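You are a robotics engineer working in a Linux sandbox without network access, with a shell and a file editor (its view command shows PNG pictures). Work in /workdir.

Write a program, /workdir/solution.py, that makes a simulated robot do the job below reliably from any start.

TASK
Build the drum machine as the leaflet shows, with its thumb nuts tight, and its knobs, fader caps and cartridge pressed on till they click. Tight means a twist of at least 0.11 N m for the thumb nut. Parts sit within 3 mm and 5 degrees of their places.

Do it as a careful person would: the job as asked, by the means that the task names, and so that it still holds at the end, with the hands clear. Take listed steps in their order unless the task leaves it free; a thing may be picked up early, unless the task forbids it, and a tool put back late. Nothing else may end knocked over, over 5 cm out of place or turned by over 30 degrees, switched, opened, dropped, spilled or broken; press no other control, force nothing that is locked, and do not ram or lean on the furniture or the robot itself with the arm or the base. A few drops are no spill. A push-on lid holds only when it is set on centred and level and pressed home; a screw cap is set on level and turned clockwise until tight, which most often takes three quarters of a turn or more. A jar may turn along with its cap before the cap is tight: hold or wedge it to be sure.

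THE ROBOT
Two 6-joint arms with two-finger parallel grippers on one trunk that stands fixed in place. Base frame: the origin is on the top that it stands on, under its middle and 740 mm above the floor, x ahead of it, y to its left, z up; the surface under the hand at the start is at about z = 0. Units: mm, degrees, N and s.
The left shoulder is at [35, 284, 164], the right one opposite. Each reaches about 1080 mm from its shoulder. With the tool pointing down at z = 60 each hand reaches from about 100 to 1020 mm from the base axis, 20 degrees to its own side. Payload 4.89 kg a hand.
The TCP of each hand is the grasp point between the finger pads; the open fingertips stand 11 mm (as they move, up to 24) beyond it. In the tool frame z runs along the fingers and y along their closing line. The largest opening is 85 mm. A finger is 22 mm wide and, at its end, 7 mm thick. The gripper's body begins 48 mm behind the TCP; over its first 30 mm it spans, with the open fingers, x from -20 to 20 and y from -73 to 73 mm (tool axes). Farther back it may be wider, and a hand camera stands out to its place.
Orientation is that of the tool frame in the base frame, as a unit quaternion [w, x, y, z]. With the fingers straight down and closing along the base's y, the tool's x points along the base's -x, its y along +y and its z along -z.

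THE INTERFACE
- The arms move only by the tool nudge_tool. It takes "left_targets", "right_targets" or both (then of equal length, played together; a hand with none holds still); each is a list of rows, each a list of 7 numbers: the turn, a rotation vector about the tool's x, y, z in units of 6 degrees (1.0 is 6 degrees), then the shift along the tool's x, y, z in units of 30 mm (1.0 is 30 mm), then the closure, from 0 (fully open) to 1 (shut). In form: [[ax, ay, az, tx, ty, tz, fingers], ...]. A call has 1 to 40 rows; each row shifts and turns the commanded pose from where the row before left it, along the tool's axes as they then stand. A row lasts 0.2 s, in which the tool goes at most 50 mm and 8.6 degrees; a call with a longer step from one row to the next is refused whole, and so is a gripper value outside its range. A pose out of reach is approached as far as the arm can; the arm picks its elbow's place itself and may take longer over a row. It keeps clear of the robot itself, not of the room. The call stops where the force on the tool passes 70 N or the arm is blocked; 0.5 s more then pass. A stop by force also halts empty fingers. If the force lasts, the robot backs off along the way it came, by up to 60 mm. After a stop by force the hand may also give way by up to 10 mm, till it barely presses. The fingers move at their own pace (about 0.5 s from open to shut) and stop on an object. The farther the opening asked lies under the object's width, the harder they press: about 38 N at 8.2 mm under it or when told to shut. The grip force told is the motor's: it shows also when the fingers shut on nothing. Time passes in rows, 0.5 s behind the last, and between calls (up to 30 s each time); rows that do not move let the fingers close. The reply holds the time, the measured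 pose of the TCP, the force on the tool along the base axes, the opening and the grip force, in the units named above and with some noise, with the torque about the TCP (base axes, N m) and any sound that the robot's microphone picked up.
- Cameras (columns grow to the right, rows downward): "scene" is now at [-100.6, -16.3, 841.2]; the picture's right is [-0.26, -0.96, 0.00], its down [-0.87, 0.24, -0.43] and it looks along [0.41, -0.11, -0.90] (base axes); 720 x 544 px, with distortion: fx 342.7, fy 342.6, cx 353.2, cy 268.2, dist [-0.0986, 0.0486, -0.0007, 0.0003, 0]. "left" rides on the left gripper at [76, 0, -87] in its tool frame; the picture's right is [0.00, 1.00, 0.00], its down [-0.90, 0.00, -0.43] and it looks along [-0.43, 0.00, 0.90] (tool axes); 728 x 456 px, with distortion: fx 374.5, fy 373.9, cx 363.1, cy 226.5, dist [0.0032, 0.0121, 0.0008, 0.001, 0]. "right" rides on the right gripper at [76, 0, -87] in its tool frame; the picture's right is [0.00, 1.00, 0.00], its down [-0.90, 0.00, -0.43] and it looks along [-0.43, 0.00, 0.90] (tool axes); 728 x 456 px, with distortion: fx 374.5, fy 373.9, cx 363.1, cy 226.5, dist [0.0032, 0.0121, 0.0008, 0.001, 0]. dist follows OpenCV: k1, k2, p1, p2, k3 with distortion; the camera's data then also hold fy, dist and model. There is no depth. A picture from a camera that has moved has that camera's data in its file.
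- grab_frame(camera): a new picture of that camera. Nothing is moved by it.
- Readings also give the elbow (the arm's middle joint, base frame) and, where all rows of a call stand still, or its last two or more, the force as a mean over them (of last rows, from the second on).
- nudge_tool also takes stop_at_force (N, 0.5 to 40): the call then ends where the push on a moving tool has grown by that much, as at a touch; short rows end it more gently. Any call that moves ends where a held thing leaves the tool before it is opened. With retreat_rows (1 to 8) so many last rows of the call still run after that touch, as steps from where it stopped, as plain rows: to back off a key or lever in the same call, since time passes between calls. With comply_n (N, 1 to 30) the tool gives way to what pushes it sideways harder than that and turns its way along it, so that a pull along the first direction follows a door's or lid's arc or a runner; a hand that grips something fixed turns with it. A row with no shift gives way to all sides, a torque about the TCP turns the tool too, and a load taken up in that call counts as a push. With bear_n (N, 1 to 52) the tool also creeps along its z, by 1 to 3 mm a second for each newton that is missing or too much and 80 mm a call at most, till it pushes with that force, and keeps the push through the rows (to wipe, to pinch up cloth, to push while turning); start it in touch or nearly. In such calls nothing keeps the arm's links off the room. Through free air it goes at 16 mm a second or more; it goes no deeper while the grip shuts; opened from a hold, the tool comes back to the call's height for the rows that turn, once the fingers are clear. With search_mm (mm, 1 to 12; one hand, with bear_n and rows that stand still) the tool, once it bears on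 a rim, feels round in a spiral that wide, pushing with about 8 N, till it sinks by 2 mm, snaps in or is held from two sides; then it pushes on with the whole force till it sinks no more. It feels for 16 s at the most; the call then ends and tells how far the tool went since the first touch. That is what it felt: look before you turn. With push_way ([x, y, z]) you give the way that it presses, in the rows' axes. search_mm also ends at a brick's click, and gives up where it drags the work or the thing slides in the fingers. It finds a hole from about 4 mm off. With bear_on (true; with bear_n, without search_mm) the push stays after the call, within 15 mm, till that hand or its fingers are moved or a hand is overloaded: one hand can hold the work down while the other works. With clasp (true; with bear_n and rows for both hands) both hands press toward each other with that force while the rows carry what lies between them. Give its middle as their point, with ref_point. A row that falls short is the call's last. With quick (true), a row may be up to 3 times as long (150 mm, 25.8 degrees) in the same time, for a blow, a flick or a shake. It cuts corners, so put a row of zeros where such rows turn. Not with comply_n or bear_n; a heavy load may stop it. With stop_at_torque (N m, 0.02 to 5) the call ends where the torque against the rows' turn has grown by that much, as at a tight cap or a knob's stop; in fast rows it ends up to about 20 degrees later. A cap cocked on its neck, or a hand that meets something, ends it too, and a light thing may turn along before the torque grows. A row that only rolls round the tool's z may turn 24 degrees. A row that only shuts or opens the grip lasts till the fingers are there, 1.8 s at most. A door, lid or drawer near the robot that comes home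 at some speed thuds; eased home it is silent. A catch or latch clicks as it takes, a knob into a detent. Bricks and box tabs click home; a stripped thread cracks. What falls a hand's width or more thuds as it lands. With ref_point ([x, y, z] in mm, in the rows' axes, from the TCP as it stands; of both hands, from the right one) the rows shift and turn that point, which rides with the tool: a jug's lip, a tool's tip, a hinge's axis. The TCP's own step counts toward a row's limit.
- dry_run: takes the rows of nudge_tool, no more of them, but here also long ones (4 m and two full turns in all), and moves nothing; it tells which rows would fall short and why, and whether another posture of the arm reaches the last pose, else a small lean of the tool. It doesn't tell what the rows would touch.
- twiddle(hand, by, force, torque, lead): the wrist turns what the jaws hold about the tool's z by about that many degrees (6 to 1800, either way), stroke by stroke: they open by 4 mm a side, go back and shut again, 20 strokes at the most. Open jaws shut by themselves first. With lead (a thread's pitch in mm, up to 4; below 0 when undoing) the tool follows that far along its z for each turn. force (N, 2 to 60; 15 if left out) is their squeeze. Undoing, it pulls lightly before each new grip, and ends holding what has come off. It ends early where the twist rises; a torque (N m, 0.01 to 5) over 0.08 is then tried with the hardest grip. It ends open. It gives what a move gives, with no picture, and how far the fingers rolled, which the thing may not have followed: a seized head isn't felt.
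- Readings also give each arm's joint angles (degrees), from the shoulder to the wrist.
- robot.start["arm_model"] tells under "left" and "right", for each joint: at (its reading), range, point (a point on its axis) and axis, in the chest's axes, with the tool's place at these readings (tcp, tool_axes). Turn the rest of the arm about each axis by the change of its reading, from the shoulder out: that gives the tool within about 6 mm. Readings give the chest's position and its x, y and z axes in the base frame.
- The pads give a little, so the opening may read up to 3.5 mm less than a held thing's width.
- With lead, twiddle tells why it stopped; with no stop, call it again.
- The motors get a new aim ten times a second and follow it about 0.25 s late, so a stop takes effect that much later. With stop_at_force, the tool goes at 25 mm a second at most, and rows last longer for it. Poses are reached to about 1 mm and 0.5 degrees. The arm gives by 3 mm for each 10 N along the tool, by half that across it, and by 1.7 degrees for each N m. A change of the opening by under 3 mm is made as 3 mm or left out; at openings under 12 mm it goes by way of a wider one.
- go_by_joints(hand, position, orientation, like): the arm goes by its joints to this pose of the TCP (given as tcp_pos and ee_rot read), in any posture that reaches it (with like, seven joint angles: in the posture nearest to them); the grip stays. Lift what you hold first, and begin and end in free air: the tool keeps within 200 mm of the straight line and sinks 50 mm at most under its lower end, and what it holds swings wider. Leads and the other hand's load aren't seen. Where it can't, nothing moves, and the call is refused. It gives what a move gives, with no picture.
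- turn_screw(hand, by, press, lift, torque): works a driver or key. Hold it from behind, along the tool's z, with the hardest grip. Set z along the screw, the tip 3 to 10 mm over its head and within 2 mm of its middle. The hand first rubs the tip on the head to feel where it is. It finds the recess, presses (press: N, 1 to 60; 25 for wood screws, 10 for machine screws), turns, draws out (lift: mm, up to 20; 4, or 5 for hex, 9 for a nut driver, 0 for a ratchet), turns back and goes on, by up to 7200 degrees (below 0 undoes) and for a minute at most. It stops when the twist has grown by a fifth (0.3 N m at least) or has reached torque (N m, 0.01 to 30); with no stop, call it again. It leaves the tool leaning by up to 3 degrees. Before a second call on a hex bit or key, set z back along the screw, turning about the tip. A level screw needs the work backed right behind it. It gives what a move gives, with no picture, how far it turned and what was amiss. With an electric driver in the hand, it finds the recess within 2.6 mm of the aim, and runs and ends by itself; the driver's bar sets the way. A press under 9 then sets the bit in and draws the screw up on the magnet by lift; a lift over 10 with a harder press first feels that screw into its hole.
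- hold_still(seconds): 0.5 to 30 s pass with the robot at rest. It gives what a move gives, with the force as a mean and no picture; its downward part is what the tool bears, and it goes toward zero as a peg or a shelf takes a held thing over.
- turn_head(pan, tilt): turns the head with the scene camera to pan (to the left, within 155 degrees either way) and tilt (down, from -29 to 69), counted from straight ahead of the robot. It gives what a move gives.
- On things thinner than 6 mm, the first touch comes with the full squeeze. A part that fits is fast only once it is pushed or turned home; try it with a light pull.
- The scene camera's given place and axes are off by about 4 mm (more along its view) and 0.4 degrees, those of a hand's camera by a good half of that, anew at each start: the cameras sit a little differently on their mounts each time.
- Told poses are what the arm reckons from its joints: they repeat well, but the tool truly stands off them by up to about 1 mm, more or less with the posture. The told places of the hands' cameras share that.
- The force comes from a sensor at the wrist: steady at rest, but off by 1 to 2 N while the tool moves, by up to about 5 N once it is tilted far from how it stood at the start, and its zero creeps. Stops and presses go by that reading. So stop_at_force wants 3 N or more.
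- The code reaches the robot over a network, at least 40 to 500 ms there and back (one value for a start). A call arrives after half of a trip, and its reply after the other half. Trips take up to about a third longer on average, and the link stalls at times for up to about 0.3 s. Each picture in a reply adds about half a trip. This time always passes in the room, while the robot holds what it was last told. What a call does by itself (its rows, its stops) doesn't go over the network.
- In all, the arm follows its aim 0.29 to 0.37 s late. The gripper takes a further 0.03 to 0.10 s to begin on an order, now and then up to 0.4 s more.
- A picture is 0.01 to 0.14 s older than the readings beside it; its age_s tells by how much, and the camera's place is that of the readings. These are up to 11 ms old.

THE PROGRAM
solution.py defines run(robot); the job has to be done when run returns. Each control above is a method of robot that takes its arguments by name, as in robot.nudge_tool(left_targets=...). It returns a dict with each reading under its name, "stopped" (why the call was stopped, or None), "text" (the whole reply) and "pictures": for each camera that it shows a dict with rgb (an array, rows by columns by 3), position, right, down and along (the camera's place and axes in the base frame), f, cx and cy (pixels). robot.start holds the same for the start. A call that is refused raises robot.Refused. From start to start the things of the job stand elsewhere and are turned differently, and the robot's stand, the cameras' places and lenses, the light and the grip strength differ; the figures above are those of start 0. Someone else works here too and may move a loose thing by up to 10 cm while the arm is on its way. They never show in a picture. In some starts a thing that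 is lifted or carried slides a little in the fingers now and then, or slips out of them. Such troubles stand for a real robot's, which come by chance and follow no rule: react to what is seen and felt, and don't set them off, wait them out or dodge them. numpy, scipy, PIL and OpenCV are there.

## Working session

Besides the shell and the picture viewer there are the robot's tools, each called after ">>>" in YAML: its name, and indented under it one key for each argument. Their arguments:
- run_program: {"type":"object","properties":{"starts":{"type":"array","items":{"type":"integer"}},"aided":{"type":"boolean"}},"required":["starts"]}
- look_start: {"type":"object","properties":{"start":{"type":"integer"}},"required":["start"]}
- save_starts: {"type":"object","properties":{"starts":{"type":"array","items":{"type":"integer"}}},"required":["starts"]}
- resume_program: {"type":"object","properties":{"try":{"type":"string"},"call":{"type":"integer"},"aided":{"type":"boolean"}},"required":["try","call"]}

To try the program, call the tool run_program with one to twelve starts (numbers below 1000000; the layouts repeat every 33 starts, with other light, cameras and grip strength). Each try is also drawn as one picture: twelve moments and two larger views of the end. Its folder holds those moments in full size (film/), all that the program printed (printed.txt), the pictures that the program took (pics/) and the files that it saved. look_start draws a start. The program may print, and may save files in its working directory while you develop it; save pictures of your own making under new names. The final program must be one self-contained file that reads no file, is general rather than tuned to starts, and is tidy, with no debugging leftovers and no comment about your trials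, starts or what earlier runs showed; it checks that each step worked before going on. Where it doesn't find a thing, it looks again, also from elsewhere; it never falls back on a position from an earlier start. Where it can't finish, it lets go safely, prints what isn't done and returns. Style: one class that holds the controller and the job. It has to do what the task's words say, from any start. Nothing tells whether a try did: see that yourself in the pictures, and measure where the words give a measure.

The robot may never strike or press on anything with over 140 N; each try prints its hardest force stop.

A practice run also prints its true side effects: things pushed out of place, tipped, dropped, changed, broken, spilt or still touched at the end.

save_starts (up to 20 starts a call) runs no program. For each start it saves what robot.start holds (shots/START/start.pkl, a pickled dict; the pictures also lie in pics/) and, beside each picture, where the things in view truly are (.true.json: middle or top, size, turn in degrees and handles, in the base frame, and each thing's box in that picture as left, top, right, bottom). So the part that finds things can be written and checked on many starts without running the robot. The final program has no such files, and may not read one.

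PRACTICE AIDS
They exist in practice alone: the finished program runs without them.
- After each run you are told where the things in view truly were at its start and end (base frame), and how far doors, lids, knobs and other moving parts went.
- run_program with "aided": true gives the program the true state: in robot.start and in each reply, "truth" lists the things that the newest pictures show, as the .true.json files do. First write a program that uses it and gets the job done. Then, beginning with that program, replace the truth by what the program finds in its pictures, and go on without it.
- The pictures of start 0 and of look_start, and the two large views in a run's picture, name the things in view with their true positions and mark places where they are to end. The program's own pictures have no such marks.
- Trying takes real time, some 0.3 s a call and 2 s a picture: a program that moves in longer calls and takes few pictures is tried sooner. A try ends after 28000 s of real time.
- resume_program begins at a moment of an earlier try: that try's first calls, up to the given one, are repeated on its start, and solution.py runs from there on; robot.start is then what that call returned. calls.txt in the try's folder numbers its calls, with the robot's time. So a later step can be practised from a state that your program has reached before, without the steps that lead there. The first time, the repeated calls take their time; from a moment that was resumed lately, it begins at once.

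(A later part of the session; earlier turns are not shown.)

```bash
cd /workdir && cat src/c_see.py src/d_kit.py
```

```text
# ---------------------------------------------------------------- pictures

MOUNT = shift(75.8, 0, -87.7) @ turn(y=-25.5) @ turn(z=90)


def told_pose(picture):
    left, _, right = np.linalg.svd(np.column_stack([picture["right"], picture["down"], picture["along"]]))
    pose = shift(*picture["position"])
    pose[:3, :3] = left @ right
    return pose


def make_view(picture, pose):
    lens = np.array([[picture["f"], 0, picture["cx"]], [0, picture["fy"], picture["cy"]], [0, 0, 1]])
    rgb = np.asarray(picture["rgb"], np.float32)
    return SimpleNamespace(rgb=rgb, pose=pose, lens=lens, dist=np.array(picture["dist"], float),
                           hidden=np.zeros(rgb.shape[:2], bool))


def project(view, points):
    """The pixels of these points; those behind or far beside the camera land outside the picture."""
    local = (np.asarray(points, float) - view.pose[:3, 3]) @ view.pose[:3, :3]
    depth = np.maximum(local[..., 2], 1e-3)
    x, y = np.clip(local[..., 0] / depth, -2, 2), np.clip(local[..., 1] / depth, -2, 2)
    k1, k2, p1, p2, k3 = view.dist
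    r2 = x * x + y * y
    gain = 1 + r2 * (k1 + r2 * (k2 + r2 * k3))
    bent = np.stack([x * gain + 2 * p1 * x * y + p2 * (r2 + 2 * x * x),
                     y * gain + 2 * p2 * x * y + p1 * (r2 + 2 * y * y)], -1)
    return bent * np.diag(view.lens)[:2] + view.lens[:2, 2]


def on_level(view, pixels, z):
    """Where the rays of these pixels meet the level z."""
    plain = cv2.undistortPoints(np.asarray(pixels, float).reshape(-1, 1, 2), view.lens, view.dist).reshape(-1, 2)
    rays = np.column_stack([plain, np.ones(len(plain))]) @ view.pose[:3, :3].T
    return view.pose[:3, 3] + rays * ((z - view.pose[2, 3]) / np.minimum(rays[:, 2:], -0.05))


def scale_at(view, spot):
    """Pixels to the mm at this spot."""
    return view.lens[0, 0] / np.linalg.norm(spot - view.pose[:3, 3])


def covered(view, blocks, margin=3):
    """The mask of the pixels that these convex blocks cover."""
    mask = np.zeros(view.hidden.shape, np.uint8)
    for block in blocks:
        cv2.fillConvexPoly(mask, cv2.convexHull(np.round(project(view, block)).astype(np.int32)), 1)
    return cv2.dilate(mask, np.ones((2 * margin + 1, 2 * margin + 1), np.uint8)) > 0


def large_patches(mask, size):
    return cv2.morphologyEx(mask.astype(np.uint8), cv2.MORPH_OPEN, np.ones((size, size), np.uint8))


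def sample(image, pixels, outside=0):
    pixels = np.asarray(pixels, np.float32).reshape(len(pixels), -1, 2)
    return cv2.remap(np.asarray(image, np.float32), pixels[..., 0], pixels[..., 1], cv2.INTER_LINEAR,
                     borderValue=outside)


# ---------------------------------------------------------------- fitting edges
# An edge is a row of a point, its direction, and the side from which it is seen (zero: any).

def line_edges(start, end, count, side=(0, 0, 0)):
    start, end = np.array(start, float), np.array(end, float)
    points = start + (end - start) * np.linspace(0, 1, count + 2)[1:-1, None]
    return np.hstack([points, np.tile([*unit(end - start), *side], (count, 1))])


def ring_edges(x, y, z, radius, count, facing=0):
    angle = np.arange(count) * 2 * np.pi / count
    out = np.column_stack([np.cos(angle), np.sin(angle), np.zeros(count)])
    return np.hstack([[x, y, z] + radius * out, np.cross(UP, out), facing * out])


def frame_edges(x, y, z, half_x, half_y, facing=0, pitch=6.0, leeway=0.0):
    """A rectangle; with facing 1 its sides count only from without, with -1 only from within, but for some leeway."""
    corners = [np.array([x + a * half_x, y + b * half_y, z]) for a, b in ((-1, -1), (1, -1), (1, 1), (-1, 1))]
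    return np.vstack([line_edges(a, b, max(1, int(np.linalg.norm(b - a) / pitch)),
                                 facing * np.cross(unit(b - a), UP) + leeway * UP)
                      for a, b in zip(corners, corners[1:] + corners[:1])])


def moved_edges(pose, edges):
    return np.hstack([apply(pose, edges[:, :3]), edges[:, 3:6] @ pose[:3, :3].T, edges[:, 6:] @ pose[:3, :3].T])


def edges_in_sight(view, edges, hidden):
    """Which edges can be seen, their pixels and their normals in the picture."""
    pixels = project(view, edges[:, :3])
    along = unit(project(view, edges[:, :3] + 0.1 * edges[:, 3:6]) - pixels)
    turned_to = (unit(view.pose[:3, 3] - edges[:, :3]) * edges[:, 6:]).sum(1)
    seen = ((turned_to > 0.02) | ~edges[:, 6:].any(1)) & (sample(hidden, pixels, 1)[:, 0] < 0.1)
    seen &= ((pixels > 6) & (pixels < np.array(hidden.shape[::-1]) - 7)).all(1)
    return seen, pixels[seen], along[seen] @ [[0, -1], [1, 0]]


def nearest_contrast(image, pixels, normals, reach):
    """How far along each normal the best edge lies, and whether there is one. In a one-channel image only falls count."""
    steps = np.arange(-reach - 3, reach + 3.01, 0.5)
    line = pixels[:, None] + normals[:, None] * steps[:, None]
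    across = (normals @ [[0, 1], [-1, 0]])[:, None]
    profile = sum(sample(image, line + k * across) for k in (-1.2, 0, 1.2)) / 3
    if image.ndim == 2:
        slope = -5 * gaussian_filter1d(profile, 1.3, axis=1, order=1)
    else:
        slope = np.linalg.norm(gaussian_filter1d(np.sqrt(profile + 8), 1.3, axis=1, order=1), axis=2)
    before, here, after = slope[:, 5:-7], slope[:, 6:-6], slope[:, 7:-5]
    merit = here * ((here >= before) & (here >= after)) * np.exp(-0.5 * (steps[6:-6] / reach) ** 2)
    rows, best = np.arange(len(pixels)), merit.argmax(1)
    a, b, c = before[rows, best], here[rows, best], after[rows, best]
    return steps[6:-6][best] + 0.25 * (a - c) / np.minimum(a - 2 * b + c, -1e-6), merit[rows, best] > 0.15


def nudged(pose, change):
    return pose @ shift(*change[:3]) @ turn(*change[3:6])


def outline(view, blocks, pose):
    """The edges of the silhouette of a body of convex blocks, with their normals outward."""
    pixels = [project(view, apply(pose, block)).astype(np.float32) for block in blocks]
    hulls = [cv2.convexHull(corners, clockwise=False, returnPoints=False)[:, 0] for corners in pixels]
    rows = []
    for index, (block, corners, hull) in enumerate(zip(blocks, pixels, hulls)):
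        others = [pixels[k][hulls[k]] for k in range(len(blocks)) if k != index]
        for a, b in zip(hull, np.roll(hull, -1)):
            count = min(int(np.linalg.norm(corners[b] - corners[a]) / 3) + 1, 30)
            for t in (np.arange(count) + 0.5) / count:
                spot = corners[a] + t * (corners[b] - corners[a])
                if all(cv2.pointPolygonTest(other, spot.tolist(), False) < 0 for other in others):
                    rows.append([*(block[a] + t * (block[b] - block[a])), *unit(block[b] - block[a]), 0, 0, 0])
    return np.array(rows).reshape(-1, 9)


def fit_edges(view, model, pose, spread, reaches=(8, 5, 3, 2, 2), hidden=None, paint=None):
    """Moves a model, within about spread (mm and degrees along its axes), till its edges lie on the picture's.

    The model is an array of edges or, with a paint (a map of one colour), a list of blocks whose outline is used.
    Gives the pose, and the share and the count of the edges in sight that were met."""
    hidden = view.hidden if hidden is None else hidden
    change = np.zeros(7)
    prior = np.diag(1 / np.square([*spread, 1e-3 if paint is None else 0.8]))
    fit = SimpleNamespace(pose=pose, share=0.0, count=0)
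    for reach in reaches:
        now = nudged(pose, change)
        edges = model if paint is None else outline(view, model, now)
        seen, pixels, normals = edges_in_sight(view, moved_edges(now, edges), hidden)
        if seen.sum() < 10:
            return SimpleNamespace(pose=pose, share=0.0, count=0)
        offsets, found = nearest_contrast(view.rgb if paint is None else paint, pixels, normals, reach)
        offsets -= change[6] - (0 if paint is None else 0.3)
        slopes = [((project(view, apply(nudged(pose, change[:6] + 0.01 * axis), edges[seen, :3])) - pixels)
                   * normals).sum(1) / 0.01 for axis in np.eye(6)]
        slopes, step = np.column_stack(slopes + [np.ones(len(pixels))]), np.zeros(7)
        for scale in (0.6, 0.4, 0.3, 0.25, 0.25, 0.25):
            weights = found / (1 + ((offsets - slopes @ step) / (scale * reach)) ** 2) ** 2
            step = np.linalg.solve(slopes.T @ (slopes * weights[:, None]) + prior,
                                   slopes.T @ (weights * offsets) - prior @ change)
        change = change + step
        good = found & (np.abs(offsets - slopes @ step) < 0.8)
        fit = SimpleNamespace(pose=nudged(pose, change), share=good.mean(), count=good.sum())
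    return fit


def fit_mount(sightings):
    """Where the camera sits on the hand, from pairs of the tool's pose and the case's pose before the camera."""
    first = sightings[0][0] @ MOUNT @ sightings[0][1]
    level = flat(*first[:2, 3], heading(first))

    def misses(x):
        errors = [inverse(nudged(level, x[6:])) @ tool @ nudged(MOUNT, x) @ seen for tool, seen in sightings]
        return np.concatenate([np.r_[error[:3, 3] / 0.35, rotvec(error) / 0.12] for error in errors]
                              + [x / [1.5, 1.5, 2.5, 0.2, 0.2, 0.2, 20, 20, 0.5, 0.1, 0.1, 5]])

    return nudged(MOUNT, least_squares(misses, np.zeros(12), loss="soft_l1", f_scale=2.0).x)


# ---------------------------------------------------------------- colours
# A tint is log(red / green) and log(blue / green), less the table's, so that light and cast drop out.
# A second tint is that of the same plastic with a sheen on it.

TINTS = {"red": [(0.88, 0.17), (0.5, 0.3)], "yellow": [(0.05, -0.8)], "green": [(-0.9, -0.29), (-0.65, -0.02)],
         "blue": [(-0.6, 0.8)]}


def weigh_colours(view, wood=None):
    """Adds the maps of tint, light and bare table to a view. Gives the table's tint, sought near wood."""
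    logs = np.log(cv2.GaussianBlur(view.rgb, (0, 0), 0.7) + 6)
    tint, light = logs[..., ::2] - logs[..., 1:2], logs.max(2)
    some = tint[::4, ::4][~view.hidden[::4, ::4]]
    if wood is None:
        counts, red, blue = np.histogram2d(*some.T, bins=20, range=[[-0.1, 0.5], [-0.75, -0.15]])
        row, column = np.unravel_index(cv2.GaussianBlur(counts, (3, 3), 0).argmax(), counts.shape)
        wood = np.array([red[row], blue[column]]) + 0.015
    for _ in range(3):
        near = some[np.linalg.norm(some - wood, axis=1) < 0.07]
        wood = np.median(near, 0) if len(near) > 1000 else wood
    view.tint = (tint - wood).astype(np.float32)
    woody = (np.linalg.norm(cv2.blur(view.tint, (3, 3)), axis=2) < 0.13) & ~view.hidden
    usual = np.median(light[woody]) if woody.sum() > 5000 else np.median(light)
    weights = (woody & (light > usual - 0.7)).astype(np.float32)
    view.light = light - (cv2.blur(light * weights, (91, 91)) + 0.02 * usual) / (cv2.blur(weights, (91, 91)) + 0.02)
    view.table = woody & (view.light > -0.6)
    view.paints = {}
    return wood


def paint_of(view, colour):
    """A map that is about 1 on this colour and about 0 on the table."""
    if colour in view.paints:
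        return view.paints[colour]
    red, blue = view.tint[..., 0], view.tint[..., 1]
    if colour == "black":
        paint = np.minimum(0.35 * np.clip(2.6 * blue - 1.6 * red, 0, 1) - 0.6 * view.light, 0.3 - 1.5 * view.light)
        paint -= 3 * np.maximum(np.hypot(red, blue) - 0.5, 0)
    elif colour == "orange":
        paint = np.minimum(2.0 * red, -2.6 * blue).clip(0, 1) * np.clip(2.0 + 2.0 * view.light, 0, 1)
        paint = np.maximum(paint, np.min([2.2 * red, 0.7 - 6 * blue, 1.2 + 2.5 * view.light], 0).clip(0, 1))
        for contour in cv2.findContours((paint > 0.7).astype(np.uint8), cv2.RETR_EXTERNAL, cv2.CHAIN_APPROX_NONE)[0]:
            paint = np.maximum(paint, cv2.fillConvexPoly(np.zeros_like(paint), cv2.convexHull(contour), 0.9))
    else:
        paint = np.max([(a * red + b * blue - np.abs(b * red - a * blue)) / (a * a + b * b) for a, b in TINTS[colour]], 0)
        if colour == "yellow":
            glare = np.maximum(2 * view.light - 0.5, (view.rgb[..., :2].min(2) - 205) / 40)
            paint = np.maximum(paint, np.minimum(glare, 2.0 - 4 * blue))
    view.paints[colour] = np.clip(paint, 0, 1.2).astype(np.float32)
    return view.paints[colour]


def blobs(view, colour, bridge=1):
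    """The patches of one colour, joined over thin gaps: their middle, hull, area and how bare their border is."""
    mask = large_patches((paint_of(view, colour) > 0.42) & ~view.hidden, 3)
    mask = cv2.morphologyEx(mask, cv2.MORPH_CLOSE, np.ones((bridge, bridge), np.uint8))
    found = []
    for contour in cv2.findContours(mask, cv2.RETR_EXTERNAL, cv2.CHAIN_APPROX_NONE)[0]:
        hull = cv2.convexHull(contour)
        moments = cv2.moments(hull)
        if not 50 < moments["m00"] < 40000:
            continue
        middle = np.array([moments["m10"], moments["m01"]]) / moments["m00"]
        rim = contour[:, 0] + 5 * unit(contour[:, 0] - middle)
        found.append(SimpleNamespace(middle=middle, hull=hull[:, 0].astype(float), area=moments["m00"],
                                     bare=sample(view.table, rim).mean(), cut=sample(view.hidden, rim, 1).mean()))
    return found


# ---------------------------------------------------------------- the kit
# Case and panel share a frame: x along the long side, y to the back, z up from the underside.

COLOURS = ("red", "yellow", "green", "blue")
COLUMNS = (-92.0, -48.0, -4.0, 40.0)
WELL_ROWS = (-11.0, -55.0)
POT_ROW = 50.0
STUDS = ((-130.0, 70.0), (130.0, -70.0), (130.0, 70.0), (-130.0, -70.0))
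LEVERS = ((75.0, -45.0), (103.0, -20.0))
SOCKET = (84.0, 50.0)
BOARD, PANEL_SEAT, PANEL_THICKNESS, PITCH = 14.0, 34.0, 3.0, 0.8


def block(half_x, half_y, bottom, top, x=0.0, y=0.0):
    return np.array([(x + a * half_x, y + b * half_y, z) for z in (bottom, top) for a in (-1, 1) for b in (-1, 1)])


def drum(radius, bottom, top, x=0.0, y=0.0, count=24):
    return np.vstack([ring_edges(x, y, z, radius, count)[:, :3] for z in (bottom, top)])


CASE_EDGES = np.vstack(
    [ring_edges(x, y, BOARD, 9, 12) for x in COLUMNS for y in WELL_ROWS]
    + [frame_edges(x, y, 18.8, 16.5, 16.5) for x in COLUMNS for y in WELL_ROWS]
    + [frame_edges(-26, -33, 18.8, 87, 43)]
    + [frame_edges(x, POT_ROW, z, 8, 8, facing, 5) for x in COLUMNS for z, facing in ((14.4, 1), (27.7, -1))]
    + [frame_edges(x, -32, 27.6, 5, 32) for x, _ in LEVERS]
    + [line_edges((-140, side * 84.6, 33.8), (140, side * 84.6, 33.8), 28, (0, -side, 0)) for side in (-1, 1)]
    + [line_edges((side * 154.7, -80, 32.8), (side * 154.7, 80, 32.8), 16, (-side, 0, 0)) for side in (-1, 1)])
PANEL_EDGES = np.vstack(
    [ring_edges(x, POT_ROW, PANEL_THICKNESS, 16, 24) for x in COLUMNS]
    + [frame_edges(x, 10, PANEL_THICKNESS, 18, 2) for x in COLUMNS]
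    + [frame_edges(x, y, PANEL_THICKNESS, 15.1, 15.1, 1) for x in COLUMNS for y in WELL_ROWS]
    + [ring_edges(x, y, PANEL_THICKNESS, 3.25, 8, 1) for x, y in STUDS]
    + [frame_edges(x, -32, PANEL_THICKNESS, 2.6, 25.5, 1) for x, _ in LEVERS]
    + [frame_edges(*SOCKET, PANEL_THICKNESS, 22.1, 6.1, 1), frame_edges(0, 0, PANEL_THICKNESS, 145, 85, -1, 7, 0.35)])

# Where the case and the panel have the colours of parts.
CASE_MARKS = {colour: [block(8, 8, BOARD, 28, x, POT_ROW)] for x, colour in zip(COLUMNS, COLOURS)}
CASE_MARKS["yellow"] += ([drum(9, BOARD, BOARD, x, y) for x in COLUMNS for y in WELL_ROWS]
                         + [drum(6, BOARD, PANEL_SEAT, x, y) for x, y in STUDS])
HANDLES = [block(6, 34, 0, 36, x) for x in (-131, 131)]
PANEL_MARKS = {colour: [drum(16, 3, 3, x, POT_ROW), block(18, 2, 3, 3, x, 10)] for x, colour in zip(COLUMNS, COLOURS)}
PANEL_MARKS["black"] = HANDLES + [block(22, 6, 3, 3, *SOCKET)] + [block(2.6, 26, 3, 3, x, -32) for x, _ in LEVERS]

# Each part as convex blocks about its own axis, and the ways in which it can rest.
SHAPES = {"pad": [block(15.7, 15.7, 0, 4), np.vstack([block(13.65, 13.65, 4, 26), block(11, 11, 5, 30)])],
          "knob": [np.vstack([drum(10.3, 0, 2), drum(8.6, 17, 18)[24:]])],
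          "nut": [drum(9.3, 5.8, 15), drum(5.5, 0, 5.8)],
          "cap": [np.vstack([block(12, 7, 0, 10.4), block(9, 6, 11, 16.6)])],
          "cartridge": [block(20, 5.3, 0, 46.3)]}
STANDING = np.eye(4)
CAP_LYING = shift(y=8, z=7) @ turn(x=90)
IN_HOLDER = np.eye(4)
AS_LAID_OUT = {"pad": [STANDING], "knob": [STANDING], "nut": [STANDING], "cap": [CAP_LYING, STANDING],
               "cartridge": [IN_HOLDER]}
YAW_PERIOD = {"pad": 90, "knob": 1, "nut": 1, "cap": 360, "cartridge": 180}
KINDS_OF = {"red": ("pad", "knob"), "yellow": ("pad", "knob", "nut"), "green": ("pad", "knob"),
            "blue": ("pad", "knob"), "black": ("cap",), "orange": ("cartridge",)}
COMPASS = ring_edges(0, 0, 0, 1, 20)[:, :2]


# ---------------------------------------------------------------- finding things in a view

def find_unit(view, edges, height, floor=0.0, tipping=0.2):
    """The case or the panel that rests at floor, from two of its four coloured marks at this height; or None."""
    marks = []
    for x, colour in zip(COLUMNS, COLOURS):
        for blob in blobs(view, colour):
            spot = on_level(view, blob.middle, height)[0]
            width = np.ptp(on_level(view, blob.hull, height)[:, :2] @ COMPASS.T, axis=0)
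            if blob.bare < 0.5 and 10 < width.min() and width.max() < 44:
                marks.append((x, spot))
    best = None
    for (x, spot), (other_x, other) in itertools.combinations(marks, 2):
        way = other - spot
        if x == other_x or abs(np.linalg.norm(way) - (other_x - x)) > 6 + tipping:
            continue
        guess = flat(*spot[:2], np.degrees(np.arctan2(way[1], way[0])), floor) @ shift(-x, -POT_ROW)
        if best is not None and apart(guess, best.pose)[0] < 15 and apart(guess, best.pose)[1] < 8:
            continue
        fit = fit_edges(view, edges, guess, [5, 5, 1 + 2.5 * tipping, tipping, tipping, 3], (9, 6, 6, 4, 3, 2, 2))
        if fit.share > 0.6 and fit.count > (120 if best is None else best.count):
            best = fit
    return best


def refind(view, edges, pose, spread, hidden=None):
    """The fit of the case or the panel close to where it is expected, or None."""
    best = max((fit_edges(view, edges, pose, spread, reaches, hidden)
                for reaches in ((5, 3, 2, 2), (8, 5, 3, 2, 2), (14, 10, 7, 5, 3, 2, 2))), key=lambda fit: fit.count)
    return best if best.count >= 35 and best.share > (0.55 if best.count > 70 else 0.7) else None


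def find_loose_panel(view):
    """The panel, lying on the table or else askew on something; or None."""
    fits = (find_unit(view, PANEL_EDGES, floor + PANEL_THICKNESS, floor, tipping)
            for floor, tipping in ((0, 0.2), (48, 3.0), (24, 5.0)))
    return next((fit for fit in fits if fit is not None), None)


def find_held_panel(view, grip):
    """The tool's pose at which this grip would put the panel where it is seen to hang; it may have turned or sagged."""
    edges = moved_edges(inverse(grip), PANEL_EDGES)
    fits = (refind(view, edges, view.tool @ turn(sag, pitch, yaw), [3, 1, 3, 2, 2, 2])
            for sag, pitch, yaw in itertools.product((0, -3, 3), (0, -4, 4), (0, -4, 4, -8, 8)))
    return max((fit for fit in fits if fit is not None), key=lambda fit: fit.count, default=None)


def visible_blocks(kind, rest):
    blocks = [apply(rest, piece) for piece in SHAPES[kind]]
    return [np.maximum(piece, [-99, -99, 15]) for piece in blocks] if rest is IN_HOLDER else blocks


def match_part(view, blob, kind, colour, rest):
    """The pose in which a part of this kind, resting so, explains the blob best; or None."""
    blocks = visible_blocks(kind, rest)
    corners = np.vstack(blocks)
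    spot = on_level(view, blob.middle, corners[:, 2].min() + np.ptp(corners[:, 2]) / 2)[0]
    scale = scale_at(view, spot)
    period = YAW_PERIOD[kind] if lean(rest) < 30 else 360
    guesses = [flat(*spot[:2], yaw) for yaw in range(0, period, 10)]
    misses = ((blob.hull @ COMPASS.T).max(0) + 1.2
              - (project(view, [apply(guess, corners) for guess in guesses]) @ COMPASS.T).max(1))
    slides = misses @ COMPASS / 10
    errors = np.sqrt(np.mean((misses - slides @ COMPASS.T) ** 2, axis=1))
    best, tipping = None, 3.0 if rest is IN_HOLDER else 0.01
    for index in range(len(guesses)):
        if errors[index] > min(errors[index - 1], errors[(index + 1) % len(errors)], 1.0 + 1.8 * scale):
            continue
        here, there = on_level(view, [blob.middle, blob.middle + slides[index]], spot[2])
        fit = fit_edges(view, blocks, shift(*(there - here)) @ guesses[index], [3, 3, 0.01, tipping, 0.01, 10],
                        (4, 3, 2, 2), paint=paint_of(view, colour))
        merit = fit.share - 0.15 * errors[index] / (1 + scale)
        if fit.share > 0.5 and (best is None or merit > best.merit):
            level = flat(*apply(fit.pose, [0, 0, 36 * (rest is IN_HOLDER)])[:2], heading(fit.pose))
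            best = SimpleNamespace(kind=kind, colour=colour, pose=level @ rest, merit=merit, scale=scale,
                                   pixel=blob.middle)
    return best


def has_bore(view, pose):
    """Whether the middle of this part's top is much darker than the ring around it."""
    middle = sample(view.light, project(view, apply(pose, ring_edges(0, 0, 15, 1, 6)[:, :3]))).mean()
    return middle < np.median(sample(view.light, project(view, apply(pose, ring_edges(0, 0, 15, 6, 12)[:, :3])))) - 0.3


def find_parts(view):
    """The loose parts that stand or lie on the bare table in a view."""
    parts = []
    for colour, kinds in KINDS_OF.items():
        for blob in blobs(view, colour):
            if blob.cut > 0.1 or blob.bare < {"orange": 0.0, "black": 0.6}.get(colour, 0.35):
                continue
            matches = [match_part(view, blob, kind, colour, rest) for kind in kinds
                       for rest in ([STANDING] if kind == "cartridge" and blob.bare > 0.6 else AS_LAID_OUT[kind])]
            matches = [match for match in matches if match is not None]
            if colour == "yellow" and any(match.kind != "pad" and has_bore(view, match.pose) for match in matches):
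                matches = [match for match in matches if match.kind == "nut"]
            else:
                matches = [match for match in matches if match.kind != "nut"]
            if matches:
                parts.append(max(matches, key=lambda match: match.merit))
    return parts


# ---------------------------------------------------------------- finding a part that has fallen

def corners_of(kind, pose=STANDING):
    return apply(pose, np.vstack(SHAPES[kind]))


def attitudes(kind):
    """Turns, about 15 degrees apart, that cover the ways in which a part can lie."""
    return [turn(z=yaw) @ turn(x=tilt) @ turn(z=roll) for tilt in range(0, 181, 15)
            for yaw in np.linspace(0, 360, 1 + int(24 * np.sin(np.radians(tilt))), endpoint=False)
            for roll in range(0, min(180, YAW_PERIOD[kind]), 15)]


def length_of(kind):
    return corners_of(kind)[:, 2].max()


def is_about_as_large(blob, kind, scale):
    return 0.3 < blob.area / (length_of(kind) * np.ptp(SHAPES[kind][0][:, 0]) * scale ** 2) < 2.6


def sight(view, kind, colour, spot):
    """How far the blob at a spot reaches in each direction, and where it ends in plain sight; or None."""
    scale, pixel = scale_at(view, spot), project(view, spot)
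    near = [blob for blob in blobs(view, colour, 7)
            if np.linalg.norm(blob.middle - pixel) < 30 * scale and is_about_as_large(blob, kind, scale)]
    if not near:
        return None
    blob = min(near, key=lambda blob: np.linalg.norm(blob.middle - pixel))
    reach = blob.hull @ COMPASS.T
    return SimpleNamespace(view=view, scale=scale, middle=blob.middle, reach=reach.max(0) + 1.2,
                           whole=sample(view.hidden, blob.hull[reach.argmax(0)] + 2 * COMPASS, 1)[:, 0] < 0.1)


def fit_fallen(sights, kind, spot, floor):
    """The pose in which a part on this floor explains its outlines in several views best, and the misfit in mm."""
    centred = shift(z=-length_of(kind) / 2)
    corners, whole = corners_of(kind, centred), np.concatenate([seen.whole for seen in sights])
    slides = np.kron(np.eye(len(sights)), COMPASS)

    def excess(points):
        return np.concatenate([((project(seen.view, points) @ COMPASS.T).max(-2) - seen.reach) / seen.scale
                               for seen in sights], -1)

    def misses(x, pose):
        points = apply(nudged(pose, x), corners)
        over = excess(points) + slides @ x[7:] + x[6]
        return np.r_[np.where(whole, over, np.minimum(over, 0.1 * over)), x[6:], points[:, 2].min() - floor]

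    spot = least_squares(lambda x: np.concatenate([project(seen.view, x) - seen.middle for seen in sights]), spot).x
    poses = [shift(*spot) @ attitude for attitude in attitudes(kind)]
    over = excess(np.array([apply(pose, corners) for pose in poses]))
    slopes, weights = excess(spot + np.eye(3)[:, None]) - excess(spot[None]), np.where(whole, 1, 0.2)
    ways = -(weights * over) @ np.linalg.pinv(weights * slopes)
    over += ways @ slopes
    guesses = []
    for index in np.argsort(np.maximum(-over, weights * over).sum(1))[:150]:
        if all(poses[index][:3, 2] @ guess[:3, 2] < 0.85 for guess in guesses):
            guesses.append(shift(*ways[index]) @ poses[index])
    fits = [(least_squares(misses, np.zeros(7 + 2 * len(sights)), loss="soft_l1", f_scale=0.3, args=(guess,),
                           x_scale=[1, 1, 1, 5, 5, 5] + [1] * (1 + 2 * len(sights)), max_nfev=20), guess)
            for guess in guesses[:8]]
    fit, guess = min(fits, key=lambda pair: pair[0].cost)
    pose = nudged(guess, fit.x) @ centred
    return label_up([seen.view for seen in sights], pose) if kind == "cartridge" else pose, np.abs(fit.fun).mean()


def label_up(views, pose):
    """The cartridge's pose with its top at the end where the label is, which shows on both broad faces."""
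    def paleness(pose):
        faces = [(view, apply(pose, [(x, 5.3 * side, z) for x in range(-10, 11, 4) for z in (30, 34, 38)]))
                 for view in views for side in (-1, 1)
                 if side * unit(view.pose[:3, 3] - pose[:3, 3]) @ pose[:3, 1] > 0.25]
        return sum(np.median(sample(view.tint[..., 1], project(view, face))) for view, face in faces)

    return max((pose, pose @ shift(z=length_of("cartridge")) @ turn(y=180)), key=paleness)
```

```bash
cd /workdir && cat src/e_room.py
```

```text
# ---------------------------------------------------------------- the room, as a map of heights

CELL, MAP_CORNER, MAP_SIZE = 2.0, np.array([-160.0, -1100.0]), (880, 480)
MAP_POINTS = np.dstack([*np.meshgrid(MAP_CORNER[0] + CELL * np.arange(MAP_SIZE[1]),
                                     MAP_CORNER[1] + CELL * np.arange(MAP_SIZE[0])), np.zeros(MAP_SIZE)])
PANEL_BLOCKS = [block(145, 85, 0, PANEL_THICKNESS)] + HANDLES
CASE_BLOCKS = ([block(155, 85, 0, 19)] + [block(155, 2, 0, 34, y=y) for y in (-83, 83)]
               + [block(5, 85, 0, 34, x) for x in (-150, 150)] + [drum(3, 19, 50, x, y, 8) for x, y in STUDS]
               + [drum(3, 19, 50, x, POT_ROW, 8) for x in COLUMNS] + [block(1.5, 4, 19, 49, x, y) for x, y in LEVERS])
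HOLDER_BLOCK = block(40, 27, 0, 16)


def cells(points):
    return (np.asarray(points)[..., :2] - MAP_CORNER) / CELL


def bare_table(view):
    """The cells of the map that this view shows as bare table."""
    pixels = project(view, MAP_POINTS[::2, ::2])
    sure = cv2.erode(view.table.astype(np.uint8), np.ones((3, 3), np.uint8))
    return cv2.resize(sample(sure, pixels), MAP_SIZE[::-1], interpolation=cv2.INTER_NEAREST) > 0.9


def stamp(blocks):
    heights = np.zeros(MAP_SIZE, np.float32)
    for corners in sorted(blocks, key=lambda corners: corners[:, 2].max()):
        hull = cv2.convexHull(np.round(cells(corners) * 16).astype(np.int32))
        cv2.fillConvexPoly(heights, hull, float(corners[:, 2].max()), shift=4)
    return heights


def spread_out(heights, margin):
    size = 2 * int(margin / CELL) + 1
    return cv2.dilate(heights, cv2.getStructuringElement(cv2.MORPH_ELLIPSE, (size, size)))


def unexplained(bare, known_blocks):
    """The cells before the robot that are neither bare table nor under a known thing."""
    x, y = MAP_POINTS[..., 0], MAP_POINTS[..., 1]
    by_robot = (x < 130) | (np.hypot(x - ARM_BASE[0], np.abs(y) + ARM_BASE[1]) < 130)
    return (~bare & ~by_robot & (spread_out(stamp(known_blocks), 10) == 0)).astype(np.uint8)


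def other_work(bare, known_blocks):
    """The cells taken by the other kit on the left: its rack is of the table's wood, and shows as close-set specks."""
    x, y = MAP_POINTS[..., 0], MAP_POINTS[..., 1]
    specks = unexplained(bare, known_blocks) * ((230 < x) & (x < 490) & (y > 100))
    joined = cv2.morphologyEx(large_patches(specks, 3), cv2.MORPH_CLOSE, np.ones((27, 27), np.uint8))
    return np.maximum.accumulate(joined & spread_out(large_patches(joined, 25), 16), axis=0) > 0


def table_end(bare):
    """The least y up to which the table has been seen; a wall may stand right beyond it."""
    counts = bare.sum(1)
    return MAP_POINTS[np.flatnonzero(np.r_[True, counts[:counts.argmax()] <= 20])[-1], 0, 1]


def map_room(bare, clutter, blocks, known_blocks):
    """Heights, without and with a margin.

    What is neither table nor known may rise steeply away from the robot, as the leaflets do up to the wall behind them."""
    x, y = MAP_POINTS[..., 0], MAP_POINTS[..., 1]
    unknown = large_patches(unexplained(bare, known_blocks), 19) > 0
    unknown |= np.maximum.accumulate(unknown & (x > 520), axis=1)
    run = x - np.maximum.accumulate(np.where(unknown, -1e3, x), axis=1)
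    walls = (y < table_end(bare) - 4) | (unknown & (x > 690))
    heights = np.max([stamp(blocks), unknown * np.minimum(10 + 1.7 * run, 280), 115 * clutter, 1000 * walls], 0)
    return SimpleNamespace(tight=heights.astype(np.float32), wide=spread_out(heights.astype(np.float32), 6))


def filled(blocks, count=5):
    """Points along all the edges and diagonals of these blocks."""
    along = np.linspace(0, 1, count)[:, None]
    return np.unique(np.vstack([a + along * (b - a) for corners in blocks
                                for a, b in itertools.combinations(corners, 2)]).round(1), axis=0)


@functools.cache
def hand_points(opening):
    body = [drum(42, z, z - 20, count=16) for z in (-75, -115, -155, -195, -235)] + [drum(55, -270, -300, count=16)]
    return np.vstack([filled(hand_blocks(opening) + [block(25, 24, -118, -72, 80)])] + body)


def arm_points(hand, pose):
    """Points a little under the wrist and the forearm."""
    joints = arm_joints(hand, pose)
    if joints is None:
        return np.empty((0, 3))
    links = capsules(hand, joints)[5:8, None, None]
    axis = links[..., :3] + np.linspace(0, 1, 4)[:, None, None] * (links[..., 3:6] - links[..., :3])
    return (axis + links[..., 6:] * np.vstack([-UP, ring_edges(0, 0, -0.7, 0.7, 6)[:, :3]]) - 15 * UP).reshape(-1, 3)


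def bulk(hand, pose, opening):
    return np.vstack([apply(pose, hand_points(opening)), arm_points(hand, pose)])


def crowding(room, points):
    """The cost of bringing these points down to where they are."""
    spots, z = cells(points)[:, None], points[:, 2]
    tight, wide = sample(room.tight, spots, 280)[:, 0], sample(room.wide, spots, 280)[:, 0]
    return 6 * max(0.0, (tight - z).max()) + 0.5 * np.clip((wide + 6 * (z > 25) - z).max(), 0, 120)


# ---------------------------------------------------------------- ways through the air

CARRY = 140.0
PARK_JOINTS = [[pan, -25, 65, 40, 90, pan] for pan in (25, -10, 55, -45)] + [[130, -5, 40, 35, 90, 130]]
PARKS = {hand: [as_right(hand, arm_links(joints).tool) for joints in PARK_JOINTS] for hand in HANDS}
PARKED_BODIES = {hand: [body_at(hand, [pose]) for pose in PARKS[hand]] for hand in HANDS}


def other_hand(hand):
    return HANDS[1 - HANDS.index(hand)]


def reach_cost(hand, poses, margin=2):
    """The cost of these poses for the arm, with the other one parked as best it can be and at least margin away."""
    own = min(own_clearance(hand, pose) for pose in poses)
    if own < 2:
        return np.inf
    body = body_at(hand, poses)
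    other = max(gap(body, parked) for parked in PARKED_BODIES[other_hand(hand)])
    return max(0.0, 25 - own) + max(0.0, 20 - other) + 2 * max(0.0, 8 - other) if other >= margin else np.inf


def clearance(hand, pose, other):
    """The room between the arm and the rest of the robot, of which other is the other arm."""
    own = own_clearance(hand, pose)
    return min(own, gap(body_at(hand, [pose]), other)) if own > -100 else own


def leg_through_air(hand, start, goal, room, other):
    """Poses from start to goal: straight if that is clear, else swung about the arm's base, else higher."""
    swung = route(hand, start, goal)
    if swung is None:
        return [goal]
    along = np.linspace(0, 1, len(swung) + 1)[1:]
    straight = start[:3, 3] + along[:, None] * (goal[:3, 3] - start[:3, 3])
    best = None
    for rise, swing in itertools.product((0, 70), (0, 0.5, 1, 1.5, -0.5)):
        poses = [shift(*(1 - swing) * (point - pose[:3, 3])) @ raised(pose, rise * min(1, 4 * np.sin(np.pi * t)))
                 for pose, point, t in zip(swung, straight, along)]
        cost = max((3 * max(0, 15 - clearance(hand, pose, other)) + crowding(room, bulk(hand, pose, 30) - 35 * UP)
                    for pose in poses[:-1]), default=0)
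        if best is None or cost < best[0] - 3:
            best = cost, poses
        if cost < 3:
            break
    return best[1]


def way_through_air(hand, start, goal, room, other):
    """Poses from start to goal, both included, that leave or reach the lower of the two straight from above."""
    low, high = sorted((start, goal), key=lambda pose: pose[2, 3])
    stops = []
    if high[2, 3] - low[2, 3] > 100:
        stops += [at_height(low, z) for z in (280, 240, 200, 170)
                  if z > low[2, 3] and clearance(hand, at_height(low, z), other) > 0][:1]
        stops += PARKS[hand][:1] if high[0, 3] < 0 else []
    stops = [start, *(stops if low is start else stops[::-1]), goal]
    return [start] + [pose for a, b in zip(stops, stops[1:]) for pose in leg_through_air(hand, a, b, room, other)]


def free_spots(room):
    """A few roomy places on the table that both hands reach."""
    x, y = MAP_POINTS[..., 0], MAP_POINTS[..., 1]
    merit = np.minimum(CELL * cv2.distanceTransform((room.tight == 0).astype(np.uint8), cv2.DIST_L2, 5), 70)
    merit -= 0.03 * np.hypot(x - 330, y) + np.maximum(np.abs(x - 330) - 130, 0) + np.maximum(np.abs(y) - 200, 0)
    spots = []
    for _ in range(4):
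        spots.append(MAP_POINTS[np.unravel_index(merit.argmax(), MAP_SIZE)][:2])
        merit -= 25 * (np.hypot(x - spots[-1][0], y - spots[-1][1]) < 70)
    return spots


# ---------------------------------------------------------------- grips and fits
# For each kind: its width across each axis that it can be taken by, the height of the point to hold, how far the
# fingertips go past that point and how near they may come to its foot, the step of turn that leaves it alike, and
# how high over its seat it meets the rim of its fit and where it comes to rest without force.

KINDS = {"pad": SimpleNamespace(widths={0: 28}, middle=24, past=6, foot=13, period=90, rim=5, rest=0, snaps=False),
         "nut": SimpleNamespace(widths={0: 20}, middle=11, past=3, foot=3, period=20, rim=13, rest=5, snaps=False),
         "knob": SimpleNamespace(widths={0: 20}, middle=11, past=5, foot=5, period=20, rim=12, rest=1.6, snaps=True),
         "cap": SimpleNamespace(widths={0: 24, 1: 14}, middle=8, past=4, foot=3, period=180, rim=11, rest=1.2, snaps=True),
         "cartridge": SimpleNamespace(widths={1: 10}, middle=37, past=6, foot=28, period=180, rim=24, rest=3, snaps=True)}


def alike(kind, pose):
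    """The poses in which a part of this kind has the same shape."""
    return [pose @ turn(z=yaw) for yaw in range(0, 360, KINDS[kind].period)]


def nearest_alike(kind, pose, other):
    if lean(pose) > 30:
        return pose
    if kind in ("knob", "nut"):
        return pose @ turn(z=heading(inverse(pose) @ other))
    return min(alike(kind, pose), key=lambda twin: apart(twin, other)[1])


def grip_at(pose, width, cost, play=4):
    """A way to hold a part: the tool's pose in its frame, its width there, a cost, and by how much it may be narrower."""
    return SimpleNamespace(pose=pose, width=width, cost=cost, play=play)


def upright_grips(kind, tilts=(0, -12, 12, -24, 24, -36), back=0.0):
    """The ways to hold a standing part, so far back from its axis."""
    rule, grips = KINDS[kind], []
    for tilt, (axis, width), yaw in itertools.product(tilts, rule.widths.items(), range(0, 360, rule.period)):
        angle = np.radians(abs(tilt))
        past = min(rule.past, (rule.middle - rule.foot - 11 * np.sin(angle)) / np.cos(angle))
        pose = (flat(0, 0, yaw + 90 * (1 - axis), rule.middle) @ shift(back * np.sign(tilt)) @ DOWN @ turn(y=tilt)
                @ shift(z=past - tip_reach(width)))
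        grips.append(grip_at(pose, width, 0.7 * abs(tilt) + back))
    return grips


def tumbled_grips(kind, pose, slants=(0, -15, 15, -25, 25)):
    """The ways to hold a part that does not stand on its foot, with the fingers closing level and across its axis."""
    floor, level = corners_of(kind, pose)[:, 2].min(), np.degrees(np.arctan2(-pose[2, 0], pose[2, 1]))
    grips = []
    for yaw in level + np.arange(0, 360, 60) if YAW_PERIOD[kind] == 1 else range(0, 360, 90):
        frame = flat(0, 0, yaw + 90, max(11, KINDS[kind].middle - 6)) @ DOWN
        x, y, z, height = (pose @ frame)[2]
        width = round(np.ptp(corners_of(kind) @ frame[:3, 1]))
        for slant in slants if abs(y) < 0.4 else ():
            tool = frame @ turn(y=np.degrees(np.arctan2(-x, -z)) + slant)
            angle = np.radians(lean(pose @ tool))
            past = min(5.0, (height - floor - 2 - 11 * np.sin(angle)) / np.cos(angle))
            grips.append(grip_at(tool @ shift(z=past - tip_reach(width)), width, 0.2 * abs(slant) + 30 * abs(y), 6))
    return grips


def rough_grips(part):
    """The ways to take a part from above just as it lies, best across its narrowest."""
    spans = [np.ptp(corners_of(part.kind, turn(z=-yaw) @ part.pose)[:, 1]) for yaw in range(180)]
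    grips = []
    for yaw in np.argmin(spans) + np.arange(0, 360, 15):
        frame = inverse(part.pose) @ turn(z=yaw) @ DOWN
        corners = corners_of(part.kind, inverse(frame))
        middle, width = (corners.max(0) + corners.min(0)) / 2, round(spans[yaw % 180])
        for back, tilt in ((0, 0), (-5, 0), (5, 0), (0, -18), (0, 18), (0, -32), (0, 32)):
            past = min(6, np.ptp(corners[:, 2]) / 2 - 2 - 11 * np.sin(np.radians(abs(tilt))))
            pose = frame @ shift(*middle) @ shift(back) @ turn(y=tilt) @ shift(z=past - tip_reach(width))
            grips.append(grip_at(pose, width, 15 + 1.5 * (width - min(spans)) + abs(back) + 0.4 * abs(tilt), width / 2))
    return grips


def set_down_poses(kind, spots, attitude=STANDING, cost=0.0):
    """Poses on the table in which a part has this attitude, each with the cost."""
    low = corners_of(kind, attitude)[:, 2].min()
    return [(flat(*spot, yaw, -low) @ attitude, cost) for spot in spots for yaw in range(0, 360, 30)]


def tipped_poses(kind, spots, grip, tips):
    """Poses on the table, tipped by these angles about the line along which the fingers close."""
    return [(pose, cost) for tip in tips
            for pose, cost in set_down_poses(kind, spots, turn(*tip * grip[:3, 1]), 0.03 * (abs(tip) % 90) ** 2)
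            if (pose @ grip)[2, 2] < -0.2]


def placed(pose, blocks):
    return [apply(pose, corners) for corners in blocks]


def part_blocks(part):
    with_holder = part.kind == "cartridge" and lean(part.pose) < 30 and part.pose[2, 3] < 10
    return placed(part.pose, SHAPES[part.kind] + ([HOLDER_BLOCK] if with_holder else []))


def beside_base(pose):
    return np.hypot(pose[0, 3] - ARM_BASE[0], abs(pose[1, 3]) + ARM_BASE[1]) < 145


def stand_off(pose):
    """The pose down to which the hand is lowered on its way to this one; beside an arm's base it closes in aslant."""
    return pose @ shift(z=-25) if beside_base(pose) else pose


def pose_cost(hand, pose, opening, room):
    """The cost of lowering the hand from the carrying height to this pose."""
    cost, off = crowding(room, bulk(hand, pose, opening)), stand_off(pose)
    poses, margin = [pose, at_height(off, CARRY)], 2
    if beside_base(pose):
        cost = max(cost, crowding(room, bulk(hand, off, opening)))
        poses, margin = poses + [off, at_height(off, 70), at_height(off, 105)], -6
    return cost + reach_cost(hand, poses, margin) if cost < 200 else np.inf


def plan_carry(part, grips, goals, room, idle=(), sweep=(0,)):
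    """The cheapest hand, grip and goal for carrying a part, or None. At the goal the hand must roll through sweep."""
    costs, best = {}, None

    def cost_at(hand, pose, opening):
        key = hand, opening, (pose.round(2) + 0.0).tobytes()
        if key not in costs:
            costs[key] = pose_cost(hand, pose, opening, room)
        return costs[key]

    for grip, hand in itertools.product(grips, HANDS):
        pick = part.pose @ grip.pose
        eye = apply(at_height(stand_off(pick), CARRY), MOUNT[:3, 3])
        fixed = grip.cost + 4 * (hand in idle) + sum(max(0.0, 70 - np.linalg.norm(eye - spot)) for spot in part.blind)
        if best is not None and fixed >= best.cost:
            continue
        pick_cost = cost_at(hand, pick, grip.width + 12)
        for goal, goal_cost in goals:
            cost, limit = fixed + pick_cost + goal_cost, 150 if best is None else best.cost
            if cost < limit:
                cost += max(cost_at(hand, goal @ grip.pose @ turn(z=roll), grip.width + 6) for roll in sweep)
            if cost < limit:
                cost += 0.02 * abs(arm_joints(hand, pick)[5] - arm_joints(hand, goal @ grip.pose)[5])
            if cost < limit:
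                best = SimpleNamespace(part=part, hand=hand, grip=grip.pose, width=grip.width, play=grip.play,
                                       goal=goal, cost=cost, pick_cost=pick_cost, seat=None)
    return best


def cheapest(plans):
    return min((plan for plan in plans if plan is not None), key=lambda plan: plan.cost, default=None)


def with_onward_costs(kind, goals, room, extra):
    """The goals, at which a part does not stand yet, with the cost of taking it there to stand it up."""
    def onward(pose):
        return min((pose_cost(hand, pose @ grip.pose, grip.width + 12, room)
                    for grip in tumbled_grips(kind, pose, (-15, 15)) for hand in HANDS
                    if grip.pose[2, 2] < 0 < grip.pose[2, 0]), default=0)

    return [(pose, cost + extra + onward(pose)) for pose, cost in goals]


def plan_standing_up(part, room, idle):
    """A plan that stands a part on a free spot or, failing that, lays it on its side or at least in the open; or None."""
    kind, spots = part.kind, free_spots(room)
    if part.pose[2, 2] > 0.96:
        grips, plan = [], plan_carry(part, upright_grips(kind), set_down_poses(kind, spots), room, idle)
    else:
        grips = tumbled_grips(kind, part.pose)
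        plan = cheapest(plan_carry(part, [grip], tipped_poses(kind, spots, grip.pose, (0, -10, 10, -20, 20)), room, idle)
                        for grip in grips)
    if plan is not None and plan.cost < 30:
        return plan
    for grip in grips:
        goals = with_onward_costs(kind, tipped_poses(kind, spots[:2], grip.pose, (-90, 90, -105, 105)), room, 20)
        plan = cheapest([plan, plan_carry(part, [grip], goals, room, idle)])
    if plan is not None and plan.cost < 60:
        return plan
    goals = with_onward_costs(kind, set_down_poses(kind, spots[:2], shift(*-part.pose[:3, 3]) @ part.pose), room, 30)
    return cheapest([plan, plan_carry(part, rough_grips(part), goals, room, idle)])


# ---------------------------------------------------------------- carrying the panel
# Held at a handle's corner, with the bar and the whole of one leg between the fingers, the panel hangs from one hand.
# It sags by a few degrees till the leg's foot lies against one finger and the bar against the other.

PANEL_CARRY, HANDLE_WIDTH, GENTLY = 85.0, 9.5, {"step": 10.0, "angle": 2.0}
PANEL_GRIPS = [SimpleNamespace(pick=flat(131 * x, 22 * y, yaw, 27.5) @ DOWN,
                               hang=shift(131.8 * x, 22 * y, 27.8) @ turn(y=4.3 * x, z=-1.5 * x * y) @ turn(z=yaw) @ DOWN)
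               for x in (-1, 1) for y in (-1, 1) for yaw in (90, 270)]
PANEL_POINTS = frame_edges(0, 0, -10, 145, 85, pitch=15)[:, :3]
PANEL_CAPSULES = np.array([[-145, y, 0, 145, y, 0, 4] for y in (-83, 0, 83)]
                          + [[x, -half, z, x, half, z, 5] for side in (-1, 1)
                             for x, half, z in ((side * 143, 85, 0), (side * 131, 30, 31))], float)


def panel_ways(start, end):
    """Ways for the panel through the air: either way round, turning early or late, and more or less far out."""
    spin, t = wrap(heading(end) - heading(start)), np.linspace(0, 1, 15)[:, None]
    for aside in ((0, 0), (20, 25), (45, 0)):
        a, b = start[:2, 3] + aside, end[:2, 3]
        bends = [((a + b) / 2 + [out, 0], abs(out)) for out in (0, 80, 160, 260, -80)] + [([b[0] + 120, a[1]], 200)]
        for angle, (bend, detour), (first, last) in itertools.product((spin, spin - np.copysign(360, spin)), bends,
                                                                      ((0, 1), (0, 0.6), (0.4, 1), (0.25, 0.75))):
            spots = (1 - t) ** 2 * a + 2 * t * (1 - t) * bend + t ** 2 * b
            yaws = heading(start) + angle * np.clip((t[:, 0] - first) / (last - first), 0, 1)
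            yield (0.01 * (abs(angle) + detour) + 0.1 * sum(aside),
                   [flat(*spot, yaw, PANEL_CARRY) for spot, yaw in zip(spots, yaws)])


def panel_body(pose):
    return np.hstack([apply(pose, PANEL_CAPSULES[:, :6].reshape(-1, 3)).reshape(-1, 6), PANEL_CAPSULES[:, 6:]])


def panel_way_cost(hand, grip, way, room):
    """The cost of a way for the arm that holds the panel by this grip."""
    gaps, roll, bodies = [], None, []
    for pose in way:
        own = own_clearance(hand, pose @ grip)
        if own < 2:
            return np.inf
        joints = arm_joints(hand, pose @ grip)
        if roll is not None and abs(joints[5] - roll) > 90:
            return np.inf
        arm, plate, roll = capsules(hand, joints), panel_body(pose), joints[5]
        gaps.append(min(own, gap(plate, np.vstack([arm[7:], MAST]))) + 10)
        bodies += [arm, plate]
    gaps.append(max(gap(np.vstack(bodies), parked) for parked in PARKED_BODIES[other_hand(hand)]))
    if min(gaps) <= 5:
        return np.inf
    return sum(max(0.0, 35 - free) for free in gaps) + max(crowding(room, bulk(hand, pose @ grip, 30)) for pose in way)


def plan_panel(start, end, room):
    """The cheapest hand, grip and way for taking the panel from start to end, or None."""
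    ways = sorted(((cost + max(crowding(room, apply(pose, PANEL_POINTS)) for pose in way), way)
                   for cost, way in panel_ways(start, end)), key=lambda pair: pair[0])
    best = None
    for hand, grip in itertools.product(HANDS, PANEL_GRIPS):
        ends = pose_cost(hand, start @ grip.pick, 30, room) + reach_cost(hand, [end @ grip.hang])
        for cost, way in ways:
            if ends + cost >= (best.cost if best else 300):
                break
            cost += ends + panel_way_cost(hand, grip.hang, way, room)
            if cost < (best.cost if best else 300):
                best = SimpleNamespace(hand=hand, pick=grip.pick, grip=grip.hang, way=way, width=HANDLE_WIDTH, play=4,
                                       cost=cost)
    return best
```

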